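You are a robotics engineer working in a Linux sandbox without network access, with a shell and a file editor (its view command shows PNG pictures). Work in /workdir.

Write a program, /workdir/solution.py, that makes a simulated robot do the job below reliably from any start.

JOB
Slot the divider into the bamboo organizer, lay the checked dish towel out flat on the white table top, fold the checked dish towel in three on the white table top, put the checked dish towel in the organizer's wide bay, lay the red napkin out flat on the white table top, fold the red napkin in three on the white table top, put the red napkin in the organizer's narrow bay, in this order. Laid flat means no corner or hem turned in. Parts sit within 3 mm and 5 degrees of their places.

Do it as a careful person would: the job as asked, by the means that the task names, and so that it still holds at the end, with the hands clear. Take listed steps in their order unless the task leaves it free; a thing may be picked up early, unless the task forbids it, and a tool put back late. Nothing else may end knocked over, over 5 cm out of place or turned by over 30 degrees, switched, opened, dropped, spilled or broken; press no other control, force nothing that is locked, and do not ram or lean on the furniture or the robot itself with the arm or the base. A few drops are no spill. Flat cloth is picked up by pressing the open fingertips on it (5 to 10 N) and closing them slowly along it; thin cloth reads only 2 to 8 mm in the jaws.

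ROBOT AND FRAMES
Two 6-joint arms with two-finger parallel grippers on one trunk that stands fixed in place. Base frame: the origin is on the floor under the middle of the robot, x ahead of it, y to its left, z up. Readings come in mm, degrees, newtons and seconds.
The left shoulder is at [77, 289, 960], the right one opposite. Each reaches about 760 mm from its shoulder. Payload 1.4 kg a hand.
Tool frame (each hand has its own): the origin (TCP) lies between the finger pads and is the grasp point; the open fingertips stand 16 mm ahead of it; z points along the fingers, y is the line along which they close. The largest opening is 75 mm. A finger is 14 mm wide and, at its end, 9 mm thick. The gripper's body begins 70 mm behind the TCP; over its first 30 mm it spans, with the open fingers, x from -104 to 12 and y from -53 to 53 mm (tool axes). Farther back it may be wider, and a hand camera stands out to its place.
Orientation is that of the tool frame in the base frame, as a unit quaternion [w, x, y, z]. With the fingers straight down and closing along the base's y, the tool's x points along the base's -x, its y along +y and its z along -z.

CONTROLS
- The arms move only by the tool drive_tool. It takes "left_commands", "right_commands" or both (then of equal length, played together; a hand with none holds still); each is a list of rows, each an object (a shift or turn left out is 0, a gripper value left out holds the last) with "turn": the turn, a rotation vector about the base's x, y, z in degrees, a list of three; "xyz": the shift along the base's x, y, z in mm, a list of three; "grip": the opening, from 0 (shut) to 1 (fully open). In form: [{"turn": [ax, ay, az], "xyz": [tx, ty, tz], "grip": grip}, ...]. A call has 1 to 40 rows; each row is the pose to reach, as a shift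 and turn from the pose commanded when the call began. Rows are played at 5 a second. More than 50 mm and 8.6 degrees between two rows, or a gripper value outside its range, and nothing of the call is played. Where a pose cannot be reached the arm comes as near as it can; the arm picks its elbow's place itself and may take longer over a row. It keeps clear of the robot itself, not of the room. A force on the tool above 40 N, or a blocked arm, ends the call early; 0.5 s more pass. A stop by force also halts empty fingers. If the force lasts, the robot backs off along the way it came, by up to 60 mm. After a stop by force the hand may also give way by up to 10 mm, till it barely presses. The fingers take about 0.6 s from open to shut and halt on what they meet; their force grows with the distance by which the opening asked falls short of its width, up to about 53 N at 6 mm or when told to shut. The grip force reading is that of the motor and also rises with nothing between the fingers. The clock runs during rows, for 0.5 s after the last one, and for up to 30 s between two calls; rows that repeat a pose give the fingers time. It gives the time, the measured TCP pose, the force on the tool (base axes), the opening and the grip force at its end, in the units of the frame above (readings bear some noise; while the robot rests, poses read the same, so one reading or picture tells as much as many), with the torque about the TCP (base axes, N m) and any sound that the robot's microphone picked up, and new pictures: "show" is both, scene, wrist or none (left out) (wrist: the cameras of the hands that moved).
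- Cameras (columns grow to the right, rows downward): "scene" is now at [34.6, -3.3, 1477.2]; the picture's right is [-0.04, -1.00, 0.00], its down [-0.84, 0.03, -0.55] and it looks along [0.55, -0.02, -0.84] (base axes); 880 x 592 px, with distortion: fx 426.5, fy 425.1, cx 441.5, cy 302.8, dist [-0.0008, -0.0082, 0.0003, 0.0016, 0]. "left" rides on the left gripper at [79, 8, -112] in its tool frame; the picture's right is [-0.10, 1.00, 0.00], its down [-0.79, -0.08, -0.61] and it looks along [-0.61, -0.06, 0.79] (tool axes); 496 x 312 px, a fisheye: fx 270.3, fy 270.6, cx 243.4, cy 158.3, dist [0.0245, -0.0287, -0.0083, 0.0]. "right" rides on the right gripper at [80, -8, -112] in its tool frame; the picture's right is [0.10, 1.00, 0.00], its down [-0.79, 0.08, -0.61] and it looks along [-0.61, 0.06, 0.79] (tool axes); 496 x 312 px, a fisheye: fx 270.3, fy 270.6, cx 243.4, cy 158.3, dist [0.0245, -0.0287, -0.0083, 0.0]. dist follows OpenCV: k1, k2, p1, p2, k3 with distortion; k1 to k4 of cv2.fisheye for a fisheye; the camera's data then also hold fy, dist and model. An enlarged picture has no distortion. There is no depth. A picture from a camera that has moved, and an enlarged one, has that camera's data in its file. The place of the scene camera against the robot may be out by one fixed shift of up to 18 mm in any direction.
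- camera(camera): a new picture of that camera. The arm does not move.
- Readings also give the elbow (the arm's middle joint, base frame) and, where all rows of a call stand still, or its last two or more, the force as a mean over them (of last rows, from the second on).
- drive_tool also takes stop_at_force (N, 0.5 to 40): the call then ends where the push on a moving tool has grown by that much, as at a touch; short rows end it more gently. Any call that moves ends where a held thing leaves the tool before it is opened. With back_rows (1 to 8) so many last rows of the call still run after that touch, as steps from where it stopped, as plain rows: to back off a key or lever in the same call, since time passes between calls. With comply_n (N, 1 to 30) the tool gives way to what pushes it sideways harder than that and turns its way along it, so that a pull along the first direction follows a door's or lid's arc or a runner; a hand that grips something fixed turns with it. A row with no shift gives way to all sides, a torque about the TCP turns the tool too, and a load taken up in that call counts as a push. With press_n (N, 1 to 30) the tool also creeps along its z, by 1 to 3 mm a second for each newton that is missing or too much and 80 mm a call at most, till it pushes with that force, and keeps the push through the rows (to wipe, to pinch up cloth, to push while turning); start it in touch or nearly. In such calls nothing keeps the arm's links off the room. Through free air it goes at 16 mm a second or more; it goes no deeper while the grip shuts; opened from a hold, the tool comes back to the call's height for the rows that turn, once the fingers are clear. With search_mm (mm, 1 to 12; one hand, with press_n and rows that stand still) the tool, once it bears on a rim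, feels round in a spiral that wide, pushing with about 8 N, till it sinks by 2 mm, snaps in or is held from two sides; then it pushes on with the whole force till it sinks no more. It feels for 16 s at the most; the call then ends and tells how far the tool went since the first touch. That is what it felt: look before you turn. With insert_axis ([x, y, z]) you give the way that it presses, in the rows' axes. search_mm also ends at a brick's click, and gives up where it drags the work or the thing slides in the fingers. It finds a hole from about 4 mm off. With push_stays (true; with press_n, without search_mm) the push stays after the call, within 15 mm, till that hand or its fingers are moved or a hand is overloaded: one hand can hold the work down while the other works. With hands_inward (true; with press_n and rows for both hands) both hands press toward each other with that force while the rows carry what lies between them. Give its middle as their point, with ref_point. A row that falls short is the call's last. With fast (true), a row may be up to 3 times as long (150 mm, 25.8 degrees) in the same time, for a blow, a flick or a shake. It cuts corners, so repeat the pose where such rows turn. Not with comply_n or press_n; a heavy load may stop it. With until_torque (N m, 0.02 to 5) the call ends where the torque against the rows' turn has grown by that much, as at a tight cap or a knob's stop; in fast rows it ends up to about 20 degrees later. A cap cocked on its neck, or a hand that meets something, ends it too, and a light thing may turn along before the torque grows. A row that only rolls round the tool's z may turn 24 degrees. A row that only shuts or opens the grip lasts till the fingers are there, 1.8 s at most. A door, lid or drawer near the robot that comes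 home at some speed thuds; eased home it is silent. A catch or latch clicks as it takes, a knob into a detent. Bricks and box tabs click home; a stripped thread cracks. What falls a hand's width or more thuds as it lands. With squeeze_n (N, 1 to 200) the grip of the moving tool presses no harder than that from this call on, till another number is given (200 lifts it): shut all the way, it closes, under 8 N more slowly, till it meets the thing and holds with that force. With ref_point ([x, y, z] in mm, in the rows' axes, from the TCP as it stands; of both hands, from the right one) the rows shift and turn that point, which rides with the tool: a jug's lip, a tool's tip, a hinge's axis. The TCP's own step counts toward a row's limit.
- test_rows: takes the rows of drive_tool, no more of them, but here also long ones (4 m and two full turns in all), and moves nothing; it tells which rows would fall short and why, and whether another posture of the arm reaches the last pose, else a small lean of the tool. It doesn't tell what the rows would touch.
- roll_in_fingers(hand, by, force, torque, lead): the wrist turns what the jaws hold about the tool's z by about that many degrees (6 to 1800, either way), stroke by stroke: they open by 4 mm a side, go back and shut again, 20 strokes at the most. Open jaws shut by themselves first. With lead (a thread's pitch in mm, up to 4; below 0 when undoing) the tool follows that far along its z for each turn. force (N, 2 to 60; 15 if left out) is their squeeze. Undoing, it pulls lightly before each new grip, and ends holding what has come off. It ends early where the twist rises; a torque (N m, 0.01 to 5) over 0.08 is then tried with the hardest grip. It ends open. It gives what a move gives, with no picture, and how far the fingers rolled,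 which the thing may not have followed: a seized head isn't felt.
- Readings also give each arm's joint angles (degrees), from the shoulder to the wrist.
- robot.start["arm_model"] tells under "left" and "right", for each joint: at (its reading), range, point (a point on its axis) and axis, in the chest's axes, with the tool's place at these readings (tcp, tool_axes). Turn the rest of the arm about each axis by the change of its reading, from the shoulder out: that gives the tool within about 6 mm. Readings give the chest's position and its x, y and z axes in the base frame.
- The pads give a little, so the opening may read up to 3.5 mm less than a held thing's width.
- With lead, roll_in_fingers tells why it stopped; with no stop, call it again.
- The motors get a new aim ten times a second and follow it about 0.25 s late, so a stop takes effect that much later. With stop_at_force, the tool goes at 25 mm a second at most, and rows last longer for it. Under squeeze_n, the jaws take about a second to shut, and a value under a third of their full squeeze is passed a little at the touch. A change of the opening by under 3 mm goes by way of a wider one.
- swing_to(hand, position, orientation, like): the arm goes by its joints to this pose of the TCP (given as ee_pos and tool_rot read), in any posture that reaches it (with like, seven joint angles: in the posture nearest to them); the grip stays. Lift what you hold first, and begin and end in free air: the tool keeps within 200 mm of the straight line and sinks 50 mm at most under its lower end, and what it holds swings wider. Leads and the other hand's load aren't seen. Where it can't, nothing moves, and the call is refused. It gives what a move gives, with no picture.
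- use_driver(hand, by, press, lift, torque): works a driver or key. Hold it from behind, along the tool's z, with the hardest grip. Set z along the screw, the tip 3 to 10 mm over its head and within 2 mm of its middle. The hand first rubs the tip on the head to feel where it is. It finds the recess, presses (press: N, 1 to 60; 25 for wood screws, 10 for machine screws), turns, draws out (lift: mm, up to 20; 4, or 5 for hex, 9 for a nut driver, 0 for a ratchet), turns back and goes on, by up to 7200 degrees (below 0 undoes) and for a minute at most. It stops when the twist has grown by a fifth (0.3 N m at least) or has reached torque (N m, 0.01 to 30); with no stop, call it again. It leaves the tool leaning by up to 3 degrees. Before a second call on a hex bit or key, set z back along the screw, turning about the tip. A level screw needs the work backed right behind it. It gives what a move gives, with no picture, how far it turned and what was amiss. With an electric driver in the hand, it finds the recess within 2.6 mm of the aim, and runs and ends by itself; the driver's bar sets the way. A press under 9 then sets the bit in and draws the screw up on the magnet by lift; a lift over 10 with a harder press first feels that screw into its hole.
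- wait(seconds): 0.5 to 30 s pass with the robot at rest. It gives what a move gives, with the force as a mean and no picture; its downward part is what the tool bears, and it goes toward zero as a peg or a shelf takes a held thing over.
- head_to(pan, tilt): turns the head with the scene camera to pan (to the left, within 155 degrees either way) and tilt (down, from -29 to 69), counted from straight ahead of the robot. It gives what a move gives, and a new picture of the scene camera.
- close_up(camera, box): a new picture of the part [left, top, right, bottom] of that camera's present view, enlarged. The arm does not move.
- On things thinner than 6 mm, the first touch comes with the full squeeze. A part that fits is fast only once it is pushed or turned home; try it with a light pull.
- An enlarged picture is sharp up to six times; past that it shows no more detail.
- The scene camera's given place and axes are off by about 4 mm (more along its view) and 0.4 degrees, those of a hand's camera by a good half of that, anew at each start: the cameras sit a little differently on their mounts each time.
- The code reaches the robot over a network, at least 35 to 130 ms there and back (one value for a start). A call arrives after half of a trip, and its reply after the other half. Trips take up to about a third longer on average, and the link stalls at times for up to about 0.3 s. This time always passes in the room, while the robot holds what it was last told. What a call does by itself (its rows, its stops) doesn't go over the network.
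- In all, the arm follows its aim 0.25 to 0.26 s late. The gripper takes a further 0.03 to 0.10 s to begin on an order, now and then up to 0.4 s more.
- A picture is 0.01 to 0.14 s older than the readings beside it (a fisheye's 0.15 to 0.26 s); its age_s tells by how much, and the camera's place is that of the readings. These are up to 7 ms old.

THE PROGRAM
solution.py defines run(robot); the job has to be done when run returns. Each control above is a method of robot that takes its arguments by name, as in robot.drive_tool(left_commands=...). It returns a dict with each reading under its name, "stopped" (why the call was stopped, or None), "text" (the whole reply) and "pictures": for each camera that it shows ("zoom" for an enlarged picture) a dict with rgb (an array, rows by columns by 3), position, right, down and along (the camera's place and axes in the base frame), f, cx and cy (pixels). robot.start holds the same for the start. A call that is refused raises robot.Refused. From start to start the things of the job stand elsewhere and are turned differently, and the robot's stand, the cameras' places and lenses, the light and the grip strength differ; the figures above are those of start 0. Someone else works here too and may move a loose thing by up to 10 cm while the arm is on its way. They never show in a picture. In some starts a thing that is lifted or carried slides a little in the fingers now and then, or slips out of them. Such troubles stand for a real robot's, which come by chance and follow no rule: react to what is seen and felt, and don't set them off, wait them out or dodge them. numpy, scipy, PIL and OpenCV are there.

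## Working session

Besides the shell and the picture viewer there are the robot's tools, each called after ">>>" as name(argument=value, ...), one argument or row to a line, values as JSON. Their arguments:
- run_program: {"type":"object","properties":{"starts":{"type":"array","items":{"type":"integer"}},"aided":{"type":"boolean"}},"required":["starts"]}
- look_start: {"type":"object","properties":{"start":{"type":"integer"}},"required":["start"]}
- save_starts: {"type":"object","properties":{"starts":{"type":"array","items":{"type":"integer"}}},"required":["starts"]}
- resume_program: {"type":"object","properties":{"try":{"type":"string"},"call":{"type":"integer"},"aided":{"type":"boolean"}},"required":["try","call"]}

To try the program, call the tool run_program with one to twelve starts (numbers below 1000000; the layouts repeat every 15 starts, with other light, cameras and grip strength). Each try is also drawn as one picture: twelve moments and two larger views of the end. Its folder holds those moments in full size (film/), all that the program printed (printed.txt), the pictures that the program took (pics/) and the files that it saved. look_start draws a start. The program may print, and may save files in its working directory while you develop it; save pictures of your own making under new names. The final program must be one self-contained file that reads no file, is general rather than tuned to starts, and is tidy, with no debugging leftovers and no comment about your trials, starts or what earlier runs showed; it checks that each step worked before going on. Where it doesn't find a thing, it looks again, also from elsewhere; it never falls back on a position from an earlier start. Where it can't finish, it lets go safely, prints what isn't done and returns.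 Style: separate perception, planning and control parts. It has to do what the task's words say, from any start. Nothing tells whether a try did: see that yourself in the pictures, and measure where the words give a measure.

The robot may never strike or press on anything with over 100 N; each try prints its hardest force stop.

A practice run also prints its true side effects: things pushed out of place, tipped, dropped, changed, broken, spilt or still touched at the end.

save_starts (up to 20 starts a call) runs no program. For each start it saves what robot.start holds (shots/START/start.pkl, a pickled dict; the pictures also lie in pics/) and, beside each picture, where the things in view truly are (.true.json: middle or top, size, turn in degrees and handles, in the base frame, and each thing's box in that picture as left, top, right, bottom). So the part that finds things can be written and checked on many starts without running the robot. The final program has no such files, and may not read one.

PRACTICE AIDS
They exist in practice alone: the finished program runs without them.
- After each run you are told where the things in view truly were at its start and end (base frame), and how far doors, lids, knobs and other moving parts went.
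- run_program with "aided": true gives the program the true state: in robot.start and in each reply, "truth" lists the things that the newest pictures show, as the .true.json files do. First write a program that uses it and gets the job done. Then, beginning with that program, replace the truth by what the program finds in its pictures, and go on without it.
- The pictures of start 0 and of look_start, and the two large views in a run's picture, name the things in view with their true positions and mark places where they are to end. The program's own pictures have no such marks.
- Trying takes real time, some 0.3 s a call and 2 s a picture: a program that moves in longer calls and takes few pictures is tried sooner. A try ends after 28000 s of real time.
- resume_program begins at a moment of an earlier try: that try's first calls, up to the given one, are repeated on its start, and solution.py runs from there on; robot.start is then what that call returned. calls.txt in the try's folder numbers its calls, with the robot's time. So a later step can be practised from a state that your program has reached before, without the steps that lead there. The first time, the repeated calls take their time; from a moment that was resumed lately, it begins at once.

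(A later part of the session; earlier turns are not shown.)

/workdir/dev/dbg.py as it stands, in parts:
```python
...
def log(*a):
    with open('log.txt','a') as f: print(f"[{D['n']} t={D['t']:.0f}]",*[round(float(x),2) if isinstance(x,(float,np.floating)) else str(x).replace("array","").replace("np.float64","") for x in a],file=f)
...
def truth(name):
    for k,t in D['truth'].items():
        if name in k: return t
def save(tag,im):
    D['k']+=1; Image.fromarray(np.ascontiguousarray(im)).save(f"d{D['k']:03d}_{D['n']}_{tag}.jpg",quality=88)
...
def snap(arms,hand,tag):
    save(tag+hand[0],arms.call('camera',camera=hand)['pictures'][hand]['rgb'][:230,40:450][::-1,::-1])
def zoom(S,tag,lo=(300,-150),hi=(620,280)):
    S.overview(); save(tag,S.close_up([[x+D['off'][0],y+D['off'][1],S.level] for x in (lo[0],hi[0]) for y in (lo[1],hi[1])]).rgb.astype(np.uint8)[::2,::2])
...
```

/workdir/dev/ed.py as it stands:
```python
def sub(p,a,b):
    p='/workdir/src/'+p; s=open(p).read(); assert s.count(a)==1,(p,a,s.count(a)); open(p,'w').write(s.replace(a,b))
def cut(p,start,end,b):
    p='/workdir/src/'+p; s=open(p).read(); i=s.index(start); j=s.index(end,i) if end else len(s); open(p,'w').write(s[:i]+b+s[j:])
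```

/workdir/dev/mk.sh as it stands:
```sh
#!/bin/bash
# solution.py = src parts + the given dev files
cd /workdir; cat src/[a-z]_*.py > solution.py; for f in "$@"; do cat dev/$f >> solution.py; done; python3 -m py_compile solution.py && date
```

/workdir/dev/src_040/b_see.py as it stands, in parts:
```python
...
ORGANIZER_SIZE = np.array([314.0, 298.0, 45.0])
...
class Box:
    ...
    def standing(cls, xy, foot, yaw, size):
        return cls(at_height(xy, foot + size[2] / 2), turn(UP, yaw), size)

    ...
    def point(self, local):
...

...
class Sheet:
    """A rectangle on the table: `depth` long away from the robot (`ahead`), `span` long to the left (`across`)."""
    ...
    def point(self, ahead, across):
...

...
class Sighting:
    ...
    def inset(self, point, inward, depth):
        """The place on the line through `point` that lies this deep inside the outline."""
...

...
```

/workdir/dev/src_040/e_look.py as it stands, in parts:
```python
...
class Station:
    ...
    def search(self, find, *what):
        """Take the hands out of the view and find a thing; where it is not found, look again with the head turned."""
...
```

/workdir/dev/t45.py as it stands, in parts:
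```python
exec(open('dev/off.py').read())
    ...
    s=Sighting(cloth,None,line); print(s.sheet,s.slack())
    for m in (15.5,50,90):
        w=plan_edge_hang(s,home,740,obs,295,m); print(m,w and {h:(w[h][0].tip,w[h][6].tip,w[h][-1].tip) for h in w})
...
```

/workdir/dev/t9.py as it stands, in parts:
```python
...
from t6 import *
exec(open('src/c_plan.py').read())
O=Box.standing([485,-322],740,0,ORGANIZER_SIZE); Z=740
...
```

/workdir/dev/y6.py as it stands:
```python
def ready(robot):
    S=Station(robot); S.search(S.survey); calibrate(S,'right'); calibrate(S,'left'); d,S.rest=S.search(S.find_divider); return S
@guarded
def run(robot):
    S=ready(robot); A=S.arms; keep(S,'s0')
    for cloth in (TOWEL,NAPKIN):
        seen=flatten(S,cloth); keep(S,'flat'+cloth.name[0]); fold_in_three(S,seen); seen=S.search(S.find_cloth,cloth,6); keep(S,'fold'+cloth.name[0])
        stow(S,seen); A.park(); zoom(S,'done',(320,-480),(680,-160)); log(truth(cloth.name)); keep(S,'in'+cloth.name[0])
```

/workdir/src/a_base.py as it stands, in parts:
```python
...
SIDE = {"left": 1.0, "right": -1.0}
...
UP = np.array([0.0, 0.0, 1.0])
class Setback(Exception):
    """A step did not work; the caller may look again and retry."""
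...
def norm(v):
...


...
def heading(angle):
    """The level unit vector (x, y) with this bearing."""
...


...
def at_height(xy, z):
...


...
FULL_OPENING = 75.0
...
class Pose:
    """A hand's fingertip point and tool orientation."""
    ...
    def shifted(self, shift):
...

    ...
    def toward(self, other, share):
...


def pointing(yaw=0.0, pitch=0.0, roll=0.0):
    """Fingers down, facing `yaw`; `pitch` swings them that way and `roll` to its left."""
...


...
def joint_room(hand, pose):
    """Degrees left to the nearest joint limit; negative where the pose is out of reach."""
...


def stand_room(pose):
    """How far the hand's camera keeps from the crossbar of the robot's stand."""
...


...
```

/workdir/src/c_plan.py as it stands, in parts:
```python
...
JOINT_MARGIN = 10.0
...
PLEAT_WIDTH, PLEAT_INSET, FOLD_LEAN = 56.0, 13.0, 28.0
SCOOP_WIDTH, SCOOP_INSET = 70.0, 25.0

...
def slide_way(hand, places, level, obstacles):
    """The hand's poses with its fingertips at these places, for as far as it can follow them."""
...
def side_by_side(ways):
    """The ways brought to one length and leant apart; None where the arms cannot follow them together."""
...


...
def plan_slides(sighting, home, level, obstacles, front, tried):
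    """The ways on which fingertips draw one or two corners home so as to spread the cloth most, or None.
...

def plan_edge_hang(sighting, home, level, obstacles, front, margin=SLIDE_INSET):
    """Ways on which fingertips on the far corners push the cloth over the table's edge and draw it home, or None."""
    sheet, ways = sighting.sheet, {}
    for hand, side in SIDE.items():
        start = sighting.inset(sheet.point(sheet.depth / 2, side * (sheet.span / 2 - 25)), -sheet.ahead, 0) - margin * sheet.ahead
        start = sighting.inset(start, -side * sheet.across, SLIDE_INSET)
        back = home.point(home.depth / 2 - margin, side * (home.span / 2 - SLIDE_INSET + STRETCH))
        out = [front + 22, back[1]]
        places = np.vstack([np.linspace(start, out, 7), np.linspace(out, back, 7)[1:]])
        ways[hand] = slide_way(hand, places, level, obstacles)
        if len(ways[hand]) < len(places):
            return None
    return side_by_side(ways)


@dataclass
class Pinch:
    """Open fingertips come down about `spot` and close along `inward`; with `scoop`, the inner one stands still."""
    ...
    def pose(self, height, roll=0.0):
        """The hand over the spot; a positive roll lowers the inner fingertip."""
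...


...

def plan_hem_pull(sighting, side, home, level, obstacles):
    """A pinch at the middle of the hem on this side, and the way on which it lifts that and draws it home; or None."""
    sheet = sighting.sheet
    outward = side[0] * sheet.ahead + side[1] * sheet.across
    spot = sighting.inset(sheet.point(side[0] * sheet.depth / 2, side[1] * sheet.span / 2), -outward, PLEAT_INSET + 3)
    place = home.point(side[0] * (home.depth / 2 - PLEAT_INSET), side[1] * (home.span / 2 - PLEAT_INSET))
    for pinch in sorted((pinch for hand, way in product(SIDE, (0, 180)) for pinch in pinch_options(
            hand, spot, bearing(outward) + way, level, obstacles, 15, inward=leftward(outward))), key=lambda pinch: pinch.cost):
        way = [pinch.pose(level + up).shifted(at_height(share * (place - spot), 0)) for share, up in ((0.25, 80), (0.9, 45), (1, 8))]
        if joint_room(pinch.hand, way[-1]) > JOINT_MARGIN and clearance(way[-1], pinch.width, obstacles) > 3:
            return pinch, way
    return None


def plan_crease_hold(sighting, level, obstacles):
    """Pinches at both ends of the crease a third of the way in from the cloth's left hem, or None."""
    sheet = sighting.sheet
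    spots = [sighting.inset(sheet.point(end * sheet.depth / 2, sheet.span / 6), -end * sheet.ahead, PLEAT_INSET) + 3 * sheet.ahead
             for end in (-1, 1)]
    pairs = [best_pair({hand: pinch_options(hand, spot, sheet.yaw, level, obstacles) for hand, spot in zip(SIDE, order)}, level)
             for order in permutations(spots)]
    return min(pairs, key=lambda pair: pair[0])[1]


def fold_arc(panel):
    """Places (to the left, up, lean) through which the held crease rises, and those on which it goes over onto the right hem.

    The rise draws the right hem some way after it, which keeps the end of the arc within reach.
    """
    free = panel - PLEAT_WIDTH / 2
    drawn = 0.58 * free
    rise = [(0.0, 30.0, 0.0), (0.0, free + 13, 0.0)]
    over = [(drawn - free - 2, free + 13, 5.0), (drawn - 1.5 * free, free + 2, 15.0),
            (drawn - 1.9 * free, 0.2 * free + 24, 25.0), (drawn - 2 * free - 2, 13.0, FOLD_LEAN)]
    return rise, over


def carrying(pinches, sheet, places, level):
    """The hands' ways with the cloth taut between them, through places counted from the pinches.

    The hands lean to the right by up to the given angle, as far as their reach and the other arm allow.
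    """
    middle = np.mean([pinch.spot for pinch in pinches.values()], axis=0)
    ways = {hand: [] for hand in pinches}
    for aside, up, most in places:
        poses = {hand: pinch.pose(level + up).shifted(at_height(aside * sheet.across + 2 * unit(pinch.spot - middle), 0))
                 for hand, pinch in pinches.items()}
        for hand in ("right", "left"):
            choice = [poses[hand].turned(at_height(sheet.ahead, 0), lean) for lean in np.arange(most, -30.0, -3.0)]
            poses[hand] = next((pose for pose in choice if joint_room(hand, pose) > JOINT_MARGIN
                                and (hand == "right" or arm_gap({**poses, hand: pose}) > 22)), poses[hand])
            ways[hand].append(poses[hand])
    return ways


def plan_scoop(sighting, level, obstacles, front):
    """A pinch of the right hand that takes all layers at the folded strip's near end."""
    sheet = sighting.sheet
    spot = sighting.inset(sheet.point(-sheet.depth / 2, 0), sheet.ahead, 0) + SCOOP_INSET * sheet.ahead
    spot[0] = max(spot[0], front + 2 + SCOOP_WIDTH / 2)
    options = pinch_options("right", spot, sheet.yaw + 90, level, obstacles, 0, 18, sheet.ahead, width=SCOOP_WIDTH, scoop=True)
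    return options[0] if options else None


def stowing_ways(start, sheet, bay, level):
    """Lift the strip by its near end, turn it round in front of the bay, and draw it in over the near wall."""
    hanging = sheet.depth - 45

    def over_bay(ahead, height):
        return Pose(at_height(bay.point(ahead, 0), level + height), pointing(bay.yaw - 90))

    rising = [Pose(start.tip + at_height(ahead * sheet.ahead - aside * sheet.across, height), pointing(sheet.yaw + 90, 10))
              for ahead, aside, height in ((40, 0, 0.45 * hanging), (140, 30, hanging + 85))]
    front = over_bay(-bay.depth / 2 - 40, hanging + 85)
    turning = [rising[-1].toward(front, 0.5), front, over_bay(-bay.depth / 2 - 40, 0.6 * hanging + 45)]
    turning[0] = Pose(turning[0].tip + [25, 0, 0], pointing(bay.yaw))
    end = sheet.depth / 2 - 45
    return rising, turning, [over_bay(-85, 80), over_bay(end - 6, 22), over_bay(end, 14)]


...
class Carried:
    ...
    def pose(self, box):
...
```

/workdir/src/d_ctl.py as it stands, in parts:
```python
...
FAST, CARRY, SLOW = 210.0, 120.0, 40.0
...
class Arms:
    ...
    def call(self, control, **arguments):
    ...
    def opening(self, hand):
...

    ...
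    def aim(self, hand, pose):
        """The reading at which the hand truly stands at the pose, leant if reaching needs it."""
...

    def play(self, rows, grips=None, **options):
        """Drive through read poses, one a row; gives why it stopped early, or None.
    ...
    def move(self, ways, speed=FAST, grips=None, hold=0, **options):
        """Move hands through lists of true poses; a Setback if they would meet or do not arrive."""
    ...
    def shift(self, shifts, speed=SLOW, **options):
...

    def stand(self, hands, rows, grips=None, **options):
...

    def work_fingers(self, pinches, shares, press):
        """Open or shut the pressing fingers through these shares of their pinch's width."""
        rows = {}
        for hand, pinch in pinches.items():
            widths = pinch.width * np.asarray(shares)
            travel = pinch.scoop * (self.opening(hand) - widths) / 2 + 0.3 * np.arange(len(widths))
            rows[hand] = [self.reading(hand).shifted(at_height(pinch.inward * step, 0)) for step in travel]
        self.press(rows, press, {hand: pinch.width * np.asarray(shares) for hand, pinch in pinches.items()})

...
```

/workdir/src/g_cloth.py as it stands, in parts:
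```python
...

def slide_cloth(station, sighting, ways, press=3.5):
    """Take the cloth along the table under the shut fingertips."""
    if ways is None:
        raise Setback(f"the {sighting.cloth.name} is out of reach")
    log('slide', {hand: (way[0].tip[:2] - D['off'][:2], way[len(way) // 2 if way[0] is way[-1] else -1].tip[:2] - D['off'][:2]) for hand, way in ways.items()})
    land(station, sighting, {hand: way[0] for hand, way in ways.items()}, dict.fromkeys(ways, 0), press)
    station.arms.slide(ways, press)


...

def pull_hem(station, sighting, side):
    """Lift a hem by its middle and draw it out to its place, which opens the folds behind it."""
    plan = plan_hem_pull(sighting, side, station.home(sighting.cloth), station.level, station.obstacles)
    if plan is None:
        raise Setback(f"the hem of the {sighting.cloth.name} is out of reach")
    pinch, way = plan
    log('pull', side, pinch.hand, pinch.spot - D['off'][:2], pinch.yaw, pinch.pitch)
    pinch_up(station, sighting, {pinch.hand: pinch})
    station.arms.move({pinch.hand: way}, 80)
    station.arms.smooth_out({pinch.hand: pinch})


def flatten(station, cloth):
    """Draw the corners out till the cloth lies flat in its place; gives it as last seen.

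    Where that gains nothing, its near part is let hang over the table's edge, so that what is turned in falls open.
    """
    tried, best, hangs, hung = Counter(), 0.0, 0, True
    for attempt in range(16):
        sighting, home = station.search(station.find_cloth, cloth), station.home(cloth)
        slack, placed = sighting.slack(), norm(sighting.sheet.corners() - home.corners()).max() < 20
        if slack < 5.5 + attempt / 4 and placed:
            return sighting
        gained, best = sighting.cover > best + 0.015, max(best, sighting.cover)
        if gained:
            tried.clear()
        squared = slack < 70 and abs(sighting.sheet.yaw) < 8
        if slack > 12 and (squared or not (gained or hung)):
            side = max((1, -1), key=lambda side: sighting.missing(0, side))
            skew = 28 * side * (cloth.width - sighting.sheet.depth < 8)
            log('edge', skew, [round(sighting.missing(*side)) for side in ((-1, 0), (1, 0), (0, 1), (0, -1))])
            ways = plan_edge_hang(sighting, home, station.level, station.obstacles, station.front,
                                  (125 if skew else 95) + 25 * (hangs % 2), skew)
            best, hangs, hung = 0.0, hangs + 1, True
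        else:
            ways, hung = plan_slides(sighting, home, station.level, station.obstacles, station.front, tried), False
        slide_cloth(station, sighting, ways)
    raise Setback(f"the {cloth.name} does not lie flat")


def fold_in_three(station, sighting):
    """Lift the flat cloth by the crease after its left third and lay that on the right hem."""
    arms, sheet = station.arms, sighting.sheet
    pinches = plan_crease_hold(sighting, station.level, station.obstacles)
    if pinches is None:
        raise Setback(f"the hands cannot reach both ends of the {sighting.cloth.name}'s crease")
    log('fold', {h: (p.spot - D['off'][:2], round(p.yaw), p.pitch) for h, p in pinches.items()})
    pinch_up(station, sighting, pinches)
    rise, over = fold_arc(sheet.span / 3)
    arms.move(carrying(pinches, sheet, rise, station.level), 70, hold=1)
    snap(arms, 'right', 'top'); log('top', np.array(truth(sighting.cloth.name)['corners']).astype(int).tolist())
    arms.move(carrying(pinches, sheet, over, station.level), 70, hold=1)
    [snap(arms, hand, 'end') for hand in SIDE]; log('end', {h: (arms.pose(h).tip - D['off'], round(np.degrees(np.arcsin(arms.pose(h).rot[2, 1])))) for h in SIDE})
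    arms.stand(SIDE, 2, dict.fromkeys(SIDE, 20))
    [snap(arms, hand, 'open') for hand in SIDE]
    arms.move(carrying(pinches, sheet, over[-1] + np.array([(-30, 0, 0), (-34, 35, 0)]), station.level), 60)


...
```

View /workdir/dev/s.png

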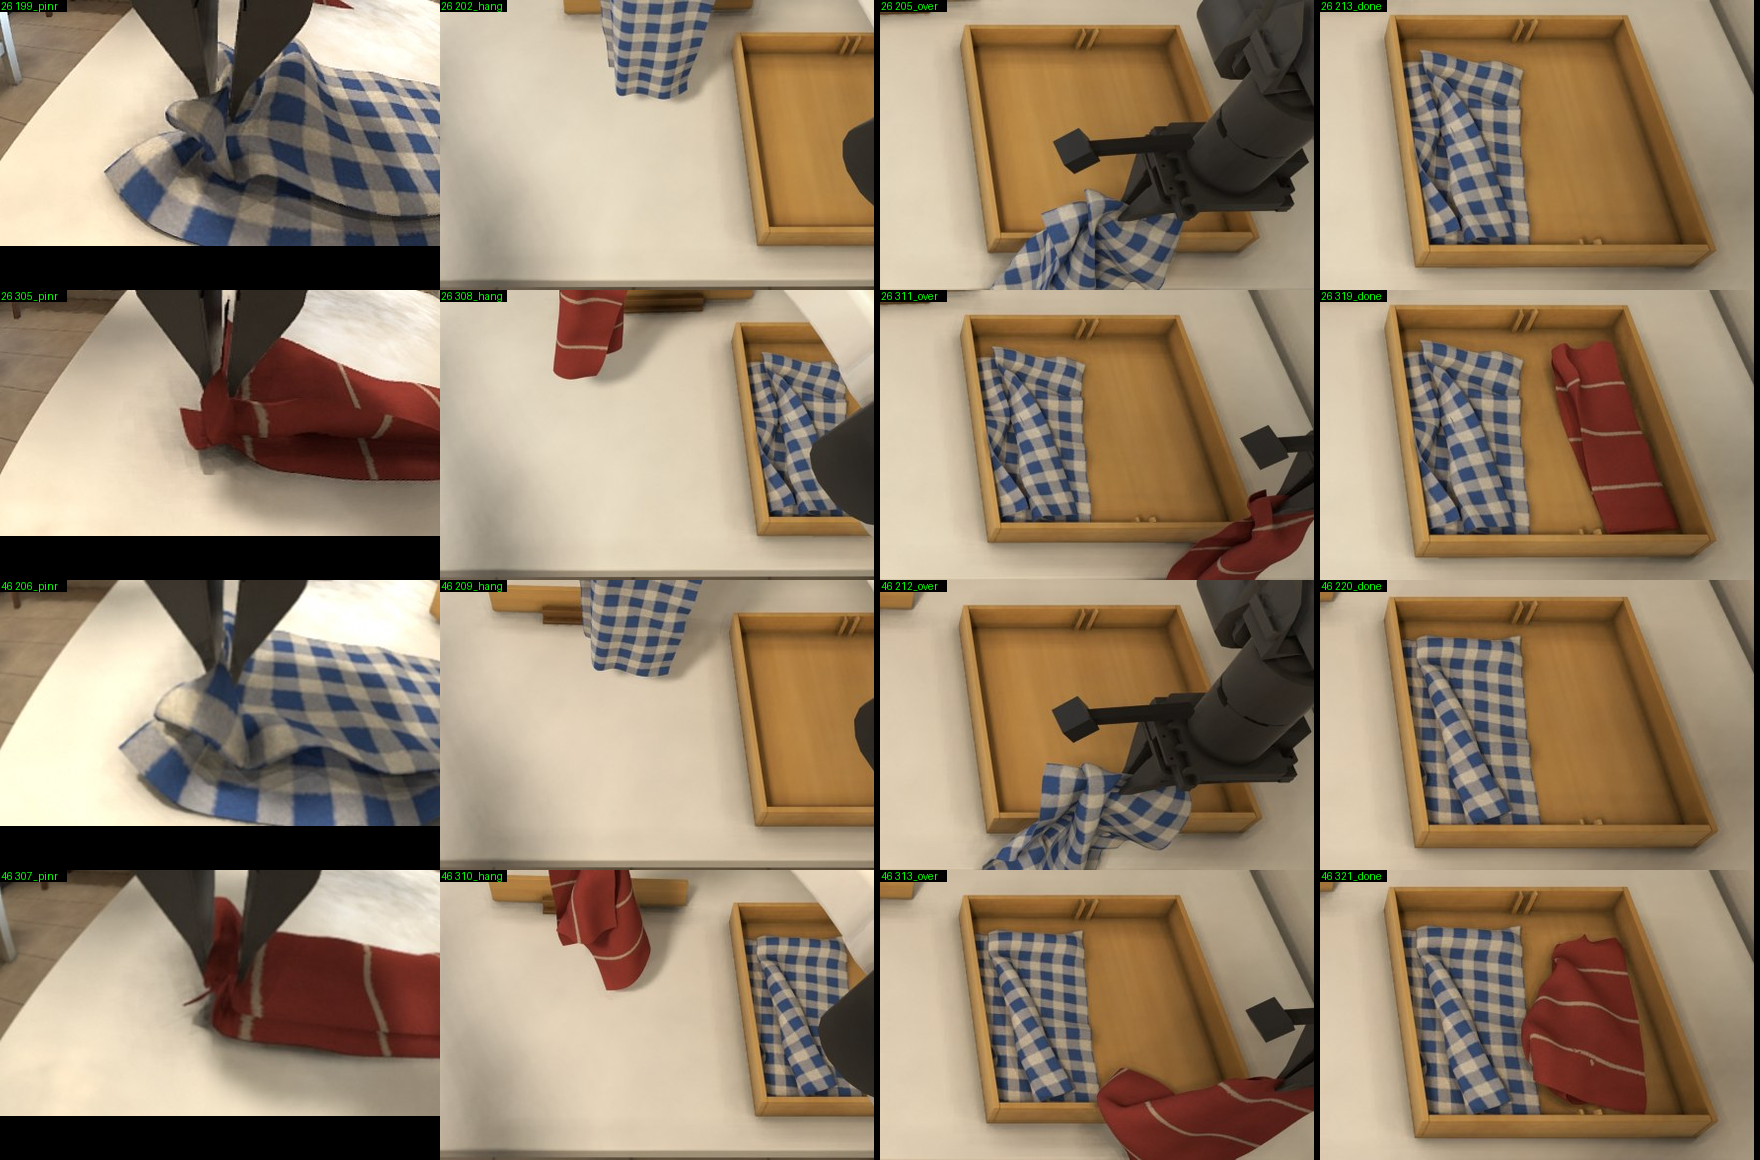

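```bash
cd /workdir && ls runs/042_start1/film | head -20; python3 -c "
from PIL import Image
import glob
fs=sorted(glob.glob('runs/042_start1/film/*'))
im=[Image.open(f) for f in (fs[9],fs[-1])]
print([i.size for i in im])
S=Image.new('RGB',(sum(i.width for i in im),max(i.height for i in im)))
x=0
for i in im: S.paste(i,(x,0)); x+=i.width
S.thumbnail((1700,900)); S.save('dev/s.png')"
```

```text
00_0s.png
01_4s.png
02_16s.png
03_30s.png
04_42s.png
05_57s.png
06_63s.png
07_79s.png
08_90s.png
09_106s.png
10_120s.png
11_127s.png
[(640, 400), (640, 400)]
```

View /workdir/dev/s.png

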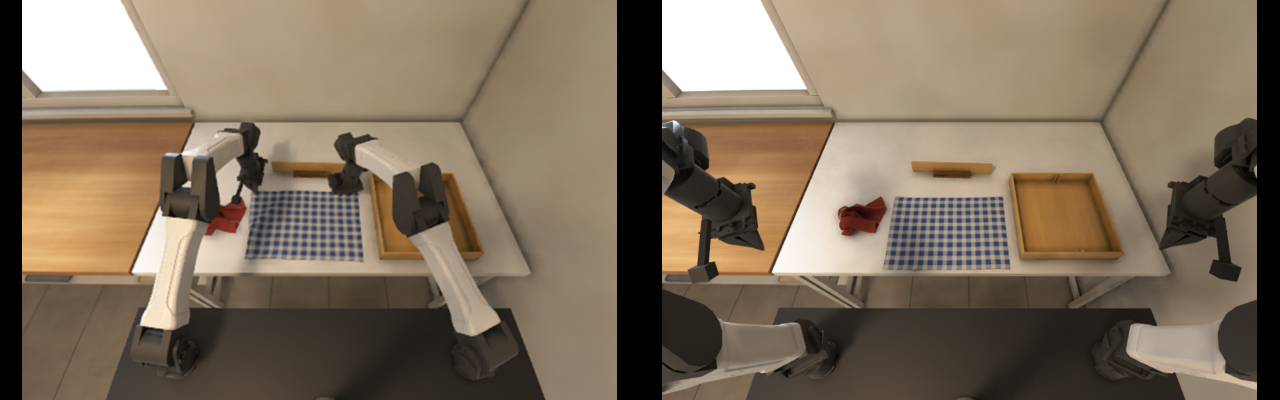

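```bash
cd /workdir && grep -h survey runs/04[12]_start*/log.txt | awk '{print $NF}' | tr '\n' ' '; cat > /tmp/e.py <<'E'
exec(open('dev/ed.py').read())
cut('c_plan.py','def plan_edge_hang','@dataclass\nclass Pinch','''def plan_edge_hang(sighting, home, level, obstacles, front):
    """Ways on which fingertips push most of the cloth over the table's edge and draw it home again, or None."""
    sheet, ways, behind, inside = sighting.sheet, {}, 60.0, 24.0
    for hand, side in SIDE.items():
        start = sighting.inset(sheet.point(sheet.depth / 2 - behind, side * sheet.span / 2), -side * sheet.across, inside)
        back = home.point(home.depth / 2 - behind + 3, side * (home.span / 2 - inside + 2))
        out = [front + 24, back[1]]
        places = np.vstack([np.linspace(start, out, 7), np.linspace(out, back, 7)[1:]])
        ways[hand] = slide_way(hand, places, level, obstacles)
        if len(ways[hand]) < len(places):
            return None
    return side_by_side(ways)


''')
cut('c_plan.py','def fold_arc','def carrying','''def fold_arc(panel):
    """Places (to the left, up, lean) through which the held crease rises by a panel and goes over onto the right hem.

    The rise draws the right hem some way after it, which keeps the end of the arc within reach.
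    """
    height, fold = panel - 3, 10 - 0.28 * panel
    rise = [(0.0, 30.0, 0.0), (10.0, height, 0.0)]
    over = [(fold, height, 5.0), (fold - 0.5 * height, 0.87 * height, 15.0),
            (fold - 0.87 * (height - 8), 0.5 * height, 25.0), (fold - height + 8, 13.0, FOLD_LEAN)]
    return rise, over


''')
cut('c_plan.py','def plan_scoop','@dataclass\nclass DividerGrasp','''def plan_overhang(sighting, level, obstacles, front):
    """The way on which the right fingertips draw the folded strip till its near end juts over the table's edge, or None."""
    sheet = sighting.sheet
    hem = sighting.inset(sheet.point(-sheet.depth / 2, 0), sheet.ahead, 0)
    start = hem + 55 * sheet.ahead
    way = slide_way("right", np.linspace(start, start + [front - OVERHANG - hem[0], 0], 3), level, obstacles)
    return {"right": way} if len(way) == 3 else None


def scooping(edge, yaw):
    """Poses and openings by which the near finger dips below the table's edge, comes up under the strip and clamps it."""
    rot, ahead = pointing(yaw + 90, 0, -SCOOP_ROLL), at_height(heading(yaw), 0)
    closing = rot[:, 1] * np.sign(rot[:, 1] @ ahead)
    path = ((-40, 45, 75), (-40, -24, 75), (-10, -24, 75), (-6, -10, 45), (-2, 4, 18), (4, 9, 0))
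    return ([Pose(edge + along * ahead + up * UP + closing * width / 2, rot) for along, up, width in path],
            [width for _, _, width in path])


def stowing_ways(edge, sheet, bay, level, front):
    """Lift the strip by its end, let it down in front of the bay, and draw it in over the near wall."""
    hanging = sheet.depth - BITE

    def in_line(ahead, height):
        return Pose(at_height(bay.point(ahead, 0), level + height), pointing(bay.yaw + 90))

    wall, outside = -bay.depth / 2, min(front - 22 - bay.centre[0], -bay.depth / 2 - 30)
    rising = [Pose(edge + at_height(ahead * sheet.ahead, height), pointing(sheet.yaw + 90, 0, roll))
              for ahead, height, roll in ((10, 0.3 * hanging, -15), (70, hanging + 10, 0))]
    crossing = [rising[-1].shifted(UP * 65), in_line(wall + 30, hanging + 75), in_line(outside, hanging + 20)]
    end = wall + hanging + 27
    return rising, crossing, [in_line(outside, 64), in_line(wall + 30, 62), in_line(wall + 90, 28), in_line(end, 20)]


''')
sub('c_plan.py','SCOOP_WIDTH, SCOOP_INSET = 70.0, 25.0','OVERHANG, BITE, SCOOP_ROLL = 24.0, 27.0, 32.0')
cut('c_plan.py','def plan_hem_pull','def plan_crease_hold','')
cut('g_cloth.py','def pull_hem','def flatten','')
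cut('g_cloth.py','    tried, best, hangs, hung','def fold_in_three','''    tried, best, idle, hung = Counter(), 0.0, 0, False
    for attempt in range(16):
        sighting, home = station.search(station.find_cloth, cloth), station.home(cloth)
        slack, corners = sighting.slack(), sighting.sheet.corners()
        placed = norm(corners - home.corners()).max() < 20 and corners[:, 0].min() > station.front + 3
        if slack < 5.5 + attempt / 4 and placed:
            return sighting
        idle, best = 0 if sighting.cover > best + 0.015 else idle + 1, max(best, sighting.cover)
        if not idle:
            tried.clear()
        squared = slack < 70 and abs(sighting.sheet.yaw) < 10
        ways = None
        if not hung and slack > 5.5 and (squared or (idle > 1 and sighting.cover > 0.7)):
            ways = plan_edge_hang(sighting, home, station.level, station.obstacles, station.front)
        hung = ways is not None
        if hung:
            log('edge')
            best = 0.0
        slide_cloth(station, sighting, ways or plan_slides(sighting, home, station.level, station.obstacles, station.front, tried))
    raise Setback(f"the {cloth.name} does not lie flat")


''')
cut('g_cloth.py','def stow',None,'''def take_strip(station, sighting):
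    """Let the folded strip's end jut over the table's edge and clamp all its layers there; gives the place on the edge."""
    arms, sheet = station.arms, sighting.sheet
    ways = plan_overhang(sighting, station.level, station.obstacles, station.front)
    slide_cloth(station, sighting, ways, thickness=6)
    edge = at_height([station.front, sheet.point(OVERHANG - sheet.depth / 2, 0)[1]], station.level)
    poses, widths = scooping(edge, sheet.yaw)
    arms.move({"right": [arms.pose("right").shifted(UP * 25), poses[0]]}, CARRY, {"right": FULL_OPENING})
    arms.move({"right": poses[1:2]}, 60, hold=2)
    snap(arms, 'right', 'dip'); log('dip', arms.pose('right').tip - poses[1].tip, np.array(truth(sighting.cloth.name)['corners']).astype(int).tolist())
    arms.move({"right": poses[2:3]}, SLOW, hold=2)
    snap(arms, 'right', 'under')
    arms.work_through("right", poses[2:], widths[2:])
    snap(arms, 'right', 'clamp'); log('clamped', arms.opening('right'))
    if arms.opening("right") < 2.0:
        raise Setback(f"the fingers do not get hold of the folded {sighting.cloth.name}")
    return edge


def stow(station, sighting):
    """Take the folded strip by its near end and lay it into its bay."""
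    arms, bay = station.arms, station.bay(sighting.cloth)
    edge = take_strip(station, sighting)
    rising, crossing, laying = stowing_ways(edge, sighting.sheet, bay, station.level, station.front)
    arms.move({"right": rising}, 100, hold=2)
    side_view(arms, 'hang'); log('hang', arms.opening('right'), np.array(truth(sighting.cloth.name)['corners']).astype(int).tolist())
    arms.errors["right"].trim[:] = 0
    arms.move({"right": crossing}, CARRY, hold=2)
    arms.move({"right": laying[:2]}, 90)
    zoom(station, 'over', (250, -480), (680, -150))
    arms.move({"right": laying[2:]}, 80, hold=2)
    arms.stand(["right"], 3, {"right": 22})
    arms.shift({"right": UP * 70}, 60)
''')
sub('g_cloth.py','def slide_cloth(station, sighting, ways, press=3.5):','def slide_cloth(station, sighting, ways, thickness=1.0, press=3.5):')
sub('g_cloth.py','dict.fromkeys(ways, 0), press)','dict.fromkeys(ways, 0), press, thickness)')
sub('d_ctl.py','    def work_fingers','''    def work_through(self, hand, poses, widths, rows=4):
        """Move a hand through these poses with an opening for each, in so many rows from one to the next."""
        shares = np.arange(1, rows + 1) / rows
        steps = [self.aim(hand, start.toward(end, share)) for start, end in zip(poses, poses[1:]) for share in shares]
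        grips = [start + (end - start) * share for start, end in zip(widths, widths[1:]) for share in shares]
        stopped = self.play({hand: steps + steps[-1:] * 3}, {hand: grips + grips[-1:] * 3})
        if stopped:
            raise Setback(stopped)

    def work_fingers''')
E
python3 /tmp/e.py; cat >> dev/dbg.py <<'E'
def side_view(A,tag):
    save(tag,A.call('close_up',camera='scene',box=[290,190,590,490])['pictures']['zoom']['rgb'][::2,::2]); snap(A,'right',tag)
E
cat > dev/t46.py <<'E'
exec(open('dev/off.py').read())
org=Box.standing([485,-322],740,0,ORGANIZER_SIZE)
for y,depth,bay in ((0,266,Sheet(np.array([485,-260.]),0,300,161)),(70,245,Sheet(np.array([485,-406.]),0,300,115))):
  for yaw in (-8,5):
    sheet=Sheet(np.array([455.,y]),yaw,depth,130); e=np.array([295.,y,740])
    P,W=scooping(e,yaw); print([round(joint_room('right',p)) for p in P],[round((p.tip+p.rot@[[-100,12,-100,12],[53,53,-53,-53],[-116]*4]).T[:,0].min()) if 0 else round((p.tip+np.array([[x,y,-116] for x in (-104,12) for y in (-53,53)])@p.rot.T)[:,0].min()) for p in P],[round(stand_room(p)) for p in P])
    for w in stowing_ways(e,sheet,bay,740,295): print([(p.tip.round().tolist(),round(joint_room('right',p))) for p in w])
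E
python3 dev/t46.py; python3 dev/t45.py 2>&1 | tail -3
```

```text
296.32 295.47 293.1 296.47 296.48 292.47 296.32 295.51 293.09 296.47 294.01 296.48 294.57 292.51 [51, 57, 58, 57, 57, 57] [180, 180, 210, 201, 194, 192] [43, 13, 43, 34, 27, 25]
[([305.0, -1.0, 812.0], 41), ([364.0, -10.0, 989.0], -99)]
[([364.0, -10.0, 1054.0], -99), ([365.0, -260.0, 1054.0], -14), ([273.0, -260.0, 999.0], 0)]
[([273.0, -260.0, 804.0], 35), ([365.0, -260.0, 802.0], 43), ([425.0, -260.0, 768.0], 41), ([601.0, -260.0, 760.0], -99)]
[59, 57, 61, 60, 59, 59] [172, 172, 202, 193, 186, 184] [43, 31, 61, 53, 45, 44]
[([305.0, 1.0, 812.0], 46), ([365.0, 6.0, 989.0], -99)]
[([365.0, 6.0, 1054.0], -99), ([365.0, -260.0, 1054.0], -14), ([273.0, -260.0, 999.0], 0)]
[([273.0, -260.0, 804.0], 35), ([365.0, -260.0, 802.0], 43), ([425.0, -260.0, 768.0], 41), ([601.0, -260.0, 760.0], -99)]
[39, 49, 51, 50, 48, 48] [180, 180, 210, 201, 194, 192] [43, 13, 43, 34, 27, 25]
[([305.0, 69.0, 805.0], 30), ([364.0, 60.0, 968.0], -99)]
[([364.0, 60.0, 1033.0], -99), ([365.0, -406.0, 1033.0], -8), ([273.0, -406.0, 978.0], 4)]
[([273.0, -406.0, 804.0], 12), ([365.0, -406.0, 802.0], 17), ([425.0, -406.0, 768.0], 18), ([580.0, -406.0, 760.0], 8)]
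[52, 59, 60, 59, 59, 59] [172, 172, 202, 193, 186, 184] [43, 31, 61, 53, 45, 44]
[([305.0, 71.0, 805.0], 36), ([365.0, 76.0, 968.0], -99)]
[([365.0, 76.0, 1033.0], -99), ([365.0, -406.0, 1033.0], -8), ([273.0, -406.0, 978.0], 4)]
[([273.0, -406.0, 804.0], 12), ([365.0, -406.0, 802.0], 17), ([425.0, -406.0, 768.0], 18), ([580.0, -406.0, 760.0], 8)]
  File "/workdir/dev/t45.py", line 8, in <module>
    w=plan_edge_hang(s,home,740,obs,295,m); print(m,w and {h:(w[h][0].tip,w[h][6].tip,w[h][-1].tip) for h in w})
TypeError: plan_edge_hang() takes 5 positional arguments but 6 were given
```

```bash
cd /workdir && cat > /tmp/e.py <<'E'
exec(open('dev/ed.py').read())
cut('c_plan.py','def scooping','@dataclass\nclass DividerGrasp','''def scooping(edge):
    """Poses and openings by which the near finger dips below the table's edge, comes up under the strip and clamps it."""
    rot = pointing(90, 0, -SCOOP_ROLL)
    path = ((-40, 45, 75), (-40, -24, 75), (-10, -24, 75), (-6, -10, 45), (-2, 4, 18), (4, 9, 0))
    return ([Pose(edge + [ahead, 0, up] - rot[:, 1] * width / 2, rot) for ahead, up, width in path],
            [width for _, _, width in path])


def stowing_ways(edge, sheet, bay, level, front):
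    """Lift the strip by its end, let it down in front of the bay, and draw it in over the near wall."""
    def holding(point, yaw, least_roll):
        choice = [Pose(point, pointing(yaw + 90, 0, -roll)) for roll in np.arange(least_roll, 75.0, 2.0)]
        return next((pose for pose in choice if joint_room("right", pose) > JOINT_MARGIN), choice[0])

    def in_line(ahead, height, least_roll):
        return holding(at_height(bay.point(ahead, 0), level + height), bay.yaw, least_roll)

    hanging, wall = sheet.depth - BITE, -bay.depth / 2
    outside = min(front - 20 - bay.centre[0], wall - 30)
    rising = [holding(edge + [ahead, 0, height], 0, SCOOP_ROLL) for ahead, height in ((10, 0.3 * hanging), (60, hanging + 10))]
    crossing = [holding(edge + [60, -40, hanging + 70], 0, SCOOP_ROLL), in_line(wall + 20, hanging + 70, SCOOP_ROLL),
                in_line(outside, hanging + 20, SCOOP_ROLL)]
    laying = [in_line(outside, 64, 8), in_line(wall + 30, 62, 0), in_line(wall + 90, 28, 0), in_line(wall + hanging + 27, 20, 0)]
    return rising, crossing, laying


''')
sub('g_cloth.py','scooping(edge, sheet.yaw)','scooping(edge)')
E
python3 /tmp/e.py; sed -i 's/scooping(e,yaw)/scooping(e)/; s/for yaw in (-8,5)/for yaw in (0,)/; s/(p.tip.round().tolist(),/(p.tip.round().tolist(),round(np.degrees(np.arcsin(p.rot[0,2]))),/' dev/t46.py; echo "    print(P[1].rot[:,1],[(p.tip+p.rot[:,1]*w/2-e,p.tip-p.rot[:,1]*w/2-e) for p,w in zip(P,W)])" >> dev/t46.py; python3 dev/t46.py;  sed -i 's/for m in (15.5,50,90):/for m in (0,):/; s/295,m)/295)/' dev/t45.py; python3 dev/t45.py | cut -c1-200
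```

```text
[58, 58, 59, 59, 59, 59] [180, 180, 210, 202, 194, 193] [43, 24, 54, 45, 38, 36]
[([305.0, 0.0, 812.0], 32, 58), ([355.0, 0.0, 989.0], 32, 23)]
[([355.0, -40.0, 1049.0], 32, 13), ([355.0, -260.0, 1049.0], 32, 24), ([275.0, -260.0, 999.0], 32, 24)]
[([275.0, -260.0, 804.0], 8, 27), ([365.0, -260.0, 802.0], 0, 43), ([425.0, -260.0, 768.0], 0, 41), ([601.0, -260.0, 760.0], 6, 11)]
[-0.8  0.  -0.5] [(array([-40.,   0.,  45.]), array([23.6, -0. , 84.7])), (array([-40.,   0., -24.]), array([23.6, -0. , 15.7])), (array([-10.,   0., -24.]), array([53.6, -0. , 15.7])), (array([ -6.,   0., -10.]), array([32.2, -0. , 13.8])), (array([-2.,  0.,  4.]), array([13.3, -0. , 13.5])), (array([4., 0., 9.]), array([4., 0., 9.]))]
[47, 58, 58, 58, 57, 57] [180, 180, 210, 202, 194, 193] [43, 24, 54, 45, 38, 36]
[([305.0, 70.0, 805.0], 32, 48), ([355.0, 70.0, 968.0], 32, 16)]
[([355.0, 30.0, 1028.0], 34, 11), ([355.0, -406.0, 1028.0], 32, 13), ([275.0, -406.0, 978.0], 32, 4)]
[([275.0, -406.0, 804.0], 8, 10), ([365.0, -406.0, 802.0], 0, 17), ([425.0, -406.0, 768.0], 0, 18), ([580.0, -406.0, 760.0], 2, 16)]
[-0.8  0.  -0.5] [(array([-40.,   0.,  45.]), array([23.6,  0. , 84.7])), (array([-40.,   0., -24.]), array([23.6,  0. , 15.7])), (array([-10.,   0., -24.]), array([53.6,  0. , 15.7])), (array([ -6.,   0., -10.]), array([32.2,  0. , 13.8])), (array([-2.,  0.,  4.]), array([13.3,  0. , 13.5])), (array([4., 0., 9.]), array([4., 0., 9.]))]
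Sheet(centre=array([451.,  59.]), yaw=0.0, depth=262.0, span=382.0)
Sheet(centre=array([451.,  59.]), yaw=np.float64(-1.5908633618514466e-14), depth=np.float64(262.0), span=np.float64(382.0)) 0.008877362226314744
0 {'left': (array([526.9, 225.2, 740. ]), array([323.8, 226.7, 740. ]), array([529.9, 227.2, 740. ])), 'right': (array([ 526.6, -106.1,  740. ]), array([ 323., -107.,  740.]), array([ 529.6, -108.1,  
{'left': (array([572. , 122.7]), np.float64(-1.5908633618514466e-14), np.float64(26.0)), 'right': (array([336. , 122.7]), np.float64(-1.5908633618514466e-14), np.float64(26.0))}
0 {'left': (array([574. , 122.7, 770. ]), 0, 40), 'right': (array([334. , 122.7, 770. ]), 0, 43)} 42
1 {'left': (array([574. , 132.7, 864.3]), -6, 35), 'right': (array([334. , 132.7, 864.3]), 0, 23)} 23
2 {'left': (array([574. ,  97. , 864.3]), -10, 33), 'right': (array([334. ,  97. , 864.3]), 5, 39)} 25
3 {'left': (array([574. ,  34.8, 848.2]), -6, 14), 'right': (array([334. ,  34.8, 848.2]), 15, 63)} 43
4 {'left': (array([574. ,  -4.2, 802.2]), -8, 10), 'right': (array([334. ,  -4.2, 802.2]), 25, 43)} 49
5 {'left': (array([574. , -19.3, 753. ]), -11, 15), 'right': (array([334. , -19.3, 753. ]), 28, 36)} 53
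Sheet(centre=array([441.5,  93.8]), yaw=0.0, depth=243.0, span=243.0)
Sheet(centre=array([441.5,  93.7]), yaw=np.float64(7.106414158193101e-15), depth=np.float64(242.99999999999994), span=np.float64(242.99999999999994)) 0.0002084424484110059
0 {'left': (array([507.9, 190.1, 740. ]), array([323.6, 191.3, 740. ]), array([510.9, 192.1, 740. ])), 'right': (array([507.2,  -1. , 740. ]), array([322.3,  -2. , 740. ]), array([510.2,  -3. , 740. ]
{'left': (array([553. , 134.2]), np.float64(7.106414158193101e-15), np.float64(32.0)), 'right': (array([336. , 134.2]), np.float64(7.106414158193101e-15), np.float64(26.0))}
0 {'left': (array([555. , 134.2, 770. ]), 0, 60), 'right': (array([334. , 134.2, 770. ]), 0, 39)} 28
1 {'left': (array([555. , 144.2, 818. ]), 0, 58), 'right': (array([334. , 144.2, 818. ]), 0, 29)} 25
2 {'left': (array([555. , 121.6, 818. ]), 5, 52), 'right': (array([334. , 121.6, 818. ]), 5, 43)} 28
3 {'left': (array([555. ,  82.6, 807.9]), 9, 41), 'right': (array([334. ,  82.6, 807.9]), 15, 63)} 24
4 {'left': (array([555. ,  60.7, 779. ]), 19, 25), 'right': (array([334. ,  60.7, 779. ]), 25, 54)} 27
5 {'left': (array([555. ,  51.6, 753. ]), 25, 11), 'right': (array([334. ,  51.6, 753. ]), 28, 49)} 22
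```

```bash
cd /workdir && cat > /tmp/e.py <<'E'
exec(open('dev/ed.py').read())
sub('c_plan.py',"""[Pose(point, pointing(yaw + 90, 0, -roll)) for roll in np.arange(least_roll, 75.0, 2.0)]""",
"""[Pose(point, pointing(yaw + across, 0, -roll)) for across in (90, 82) for roll in np.arange(least_roll, 60.0, 2.0)]""")
E
python3 /tmp/e.py; python3 dev/t46.py | grep 406; dev/mk.sh dbg.py y6.py
```

```text
[([355.0, 30.0, 1028.0], 34, 11), ([355.0, -406.0, 1028.0], 32, 13), ([275.0, -406.0, 978.0], 32, 17)]
[([275.0, -406.0, 804.0], 8, 10), ([365.0, -406.0, 802.0], 0, 17), ([425.0, -406.0, 768.0], 0, 18), ([580.0, -406.0, 760.0], 2, 16)]
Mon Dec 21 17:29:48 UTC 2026
```

>>> run_program(
  starts=[1,7,26,28,31,46],
  aided=true,
)

```text
start 1: the program ran to its end; ended at 177 s after 124 calls; force stops 0; side effects: check towel is still touched; picture: runs/043_start1/film.png
truly, at the start (base frame, mm): bamboo divider middle [677.0, 41.0, 772.0], turned -92.0 degrees; checked dish towel middle [470.0, 49.0, 759.0]; white table top top [635.0, -22.0, 740.0], turned 90.0 degrees; organizer's wide bay top [485.0, -261.0, 744.0], turned 0.0 degrees; red napkin middle [466.0, 353.0, 762.0]; organizer's narrow bay top [485.0, -407.0, 744.0], turned 0.0 degrees; bamboo organizer middle [485.0, -322.0, 762.0], turned 0.0 degrees
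truly, at the end (base frame, mm): bamboo divider middle [677.0, 41.0, 772.0], turned -92.0 degrees; checked dish towel middle [392.0, 23.0, 746.0]; white table top top [635.0, -22.0, 740.0], turned 90.0 degrees; organizer's wide bay top [485.0, -261.0, 744.0], turned 0.0 degrees; red napkin middle [466.0, 353.0, 762.0]; organizer's narrow bay top [485.0, -407.0, 744.0], turned 0.0 degrees; slotted rest middle [677.0, 41.0, 751.0], turned -92.0 degrees; bamboo organizer middle [485.0, -322.0, 762.0], turned 0.0 degrees
EXC

start 7: the program ran to its end; ended at 199 s after 137 calls; force stops 0; side effects: check towel is still touched; picture: runs/043_start7/film.png
truly, at the start (base frame, mm): bamboo divider middle [704.0, -12.0, 772.0], turned -117.0 degrees; checked dish towel middle [470.0, 49.0, 759.0]; white table top top [635.0, -22.0, 740.0], turned 90.0 degrees; organizer's wide bay top [485.0, -261.0, 744.0], turned 0.0 degrees; red napkin middle [466.0, 353.0, 762.0]; organizer's narrow bay top [485.0, -407.0, 744.0], turned 0.0 degrees; bamboo organizer middle [485.0, -322.0, 762.0], turned 0.0 degrees; slotted rest middle [704.0, -12.0, 751.0], turned -117.0 degrees
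truly, at the end (base frame, mm): bamboo divider middle [704.0, -12.0, 772.0], turned -117.0 degrees; checked dish towel middle [396.0, 12.0, 744.0]; white table top top [635.0, -22.0, 740.0], turned 90.0 degrees; organizer's wide bay top [485.0, -261.0, 744.0], turned 0.0 degrees; red napkin middle [466.0, 353.0, 762.0]; organizer's narrow bay top [485.0, -407.0, 744.0], turned 0.0 degrees; bamboo organizer middle [485.0, -322.0, 762.0], turned 0.0 degrees; slotted rest middle [704.0, -12.0, 751.0], turned -117.0 degrees
EXC

start 26: the program ran to its end; ended at 199 s after 133 calls; force stops 0; side effects: check towel is still touched; picture: runs/043_start26/film.png
truly, at the start (base frame, mm): bamboo divider middle [722.0, -64.0, 772.0], turned -88.0 degrees; checked dish towel middle [470.0, 49.0, 759.0]; white table top top [635.0, -22.0, 740.0], turned 90.0 degrees; organizer's wide bay top [485.0, -261.0, 744.0], turned 0.0 degrees; red napkin middle [466.0, 353.0, 762.0]; organizer's narrow bay top [485.0, -407.0, 744.0], turned 0.0 degrees; bamboo organizer middle [485.0, -322.0, 762.0], turned 0.0 degrees
truly, at the end (base frame, mm): bamboo divider middle [722.0, -64.0, 772.0], turned -88.0 degrees; checked dish towel middle [392.0, 18.0, 744.0]; white table top top [635.0, -22.0, 740.0], turned 90.0 degrees; organizer's wide bay top [485.0, -261.0, 744.0], turned 0.0 degrees; red napkin middle [466.0, 353.0, 762.0]; organizer's narrow bay top [485.0, -407.0, 744.0], turned 0.0 degrees; bamboo organizer middle [485.0, -322.0, 762.0], turned 0.0 degrees; slotted rest middle [722.0, -64.0, 751.0], turned -88.0 degrees
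EXC

start 28: the program ran to its end; ended at 156 s after 106 calls; force stops 0; side effects: check towel is still touched; picture: runs/043_start28/film.png
truly, at the start (base frame, mm): bamboo divider middle [693.0, 2.0, 772.0], turned -64.0 degrees; checked dish towel middle [470.0, 50.0, 759.0]; white table top top [635.0, -22.0, 740.0], turned 90.0 degrees; organizer's wide bay top [485.0, -260.0, 744.0], turned 0.0 degrees; red napkin middle [466.0, 354.0, 762.0]; organizer's narrow bay top [485.0, -406.0, 744.0], turned 0.0 degrees; bamboo organizer middle [485.0, -322.0, 762.0], turned 0.0 degrees
truly, at the end (base frame, mm): bamboo divider middle [693.0, 2.0, 772.0], turned -64.0 degrees; checked dish towel middle [442.0, 68.0, 742.0]; white table top top [635.0, -22.0, 740.0], turned 90.0 degrees; organizer's wide bay top [485.0, -260.0, 744.0], turned 0.0 degrees; red napkin middle [466.0, 354.0, 762.0]; organizer's narrow bay top [485.0, -406.0, 744.0], turned 0.0 degrees; slotted rest middle [693.0, 2.0, 751.0], turned -64.0 degrees; bamboo organizer middle [485.0, -322.0, 762.0], turned 0.0 degrees
EXC

start 31: the program ran to its end; ended at 600 s after 362 calls; force stops 0; side effects: none; picture: runs/043_start31/film.png
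truly, at the start (base frame, mm): bamboo divider middle [677.0, 41.0, 772.0], turned -92.0 degrees; checked dish towel middle [470.0, 49.0, 759.0]; white table top top [635.0, -22.0, 740.0], turned 90.0 degrees; organizer's wide bay top [485.0, -261.0, 744.0], turned 0.0 degrees; red napkin middle [466.0, 353.0, 762.0]; organizer's narrow bay top [485.0, -407.0, 744.0], turned 0.0 degrees; bamboo organizer middle [485.0, -322.0, 762.0], turned 0.0 degrees
truly, at the end (base frame, mm): bamboo divider middle [677.0, 41.0, 772.0], turned -92.0 degrees; checked dish towel middle [527.0, -258.0, 750.0]; white table top top [635.0, -22.0, 740.0], turned 90.0 degrees; red napkin middle [444.0, 107.0, 741.0]; bamboo organizer middle [485.0, -322.0, 762.0], turned 0.0 degrees; slotted rest middle [677.0, 41.0, 751.0], turned -92.0 degrees
EXC

start 46: the program ran to its end; ended at 391 s after 235 calls; force stops 0; side effects: none; picture: runs/043_start46/film.png
truly, at the start (base frame, mm): bamboo divider middle [677.0, 41.0, 772.0], turned -92.0 degrees; checked dish towel middle [470.0, 49.0, 759.0]; white table top top [635.0, -22.0, 740.0], turned 90.0 degrees; organizer's wide bay top [485.0, -261.0, 744.0], turned 0.0 degrees; red napkin middle [466.0, 353.0, 762.0]; organizer's narrow bay top [485.0, -407.0, 744.0], turned 0.0 degrees; bamboo organizer middle [485.0, -322.0, 762.0], turned 0.0 degrees; slotted rest middle [677.0, 41.0, 751.0], turned -92.0 degrees
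truly, at the end (base frame, mm): bamboo divider middle [677.0, 41.0, 772.0], turned -92.0 degrees; checked dish towel middle [516.0, -284.0, 745.0]; white table top top [635.0, -22.0, 740.0], turned 90.0 degrees; organizer's wide bay top [767.0, -291.0, 744.0], turned -6.0 degrees; red napkin middle [516.0, -415.0, 752.0]; organizer's narrow bay top [752.0, -436.0, 744.0], turned -6.0 degrees
```

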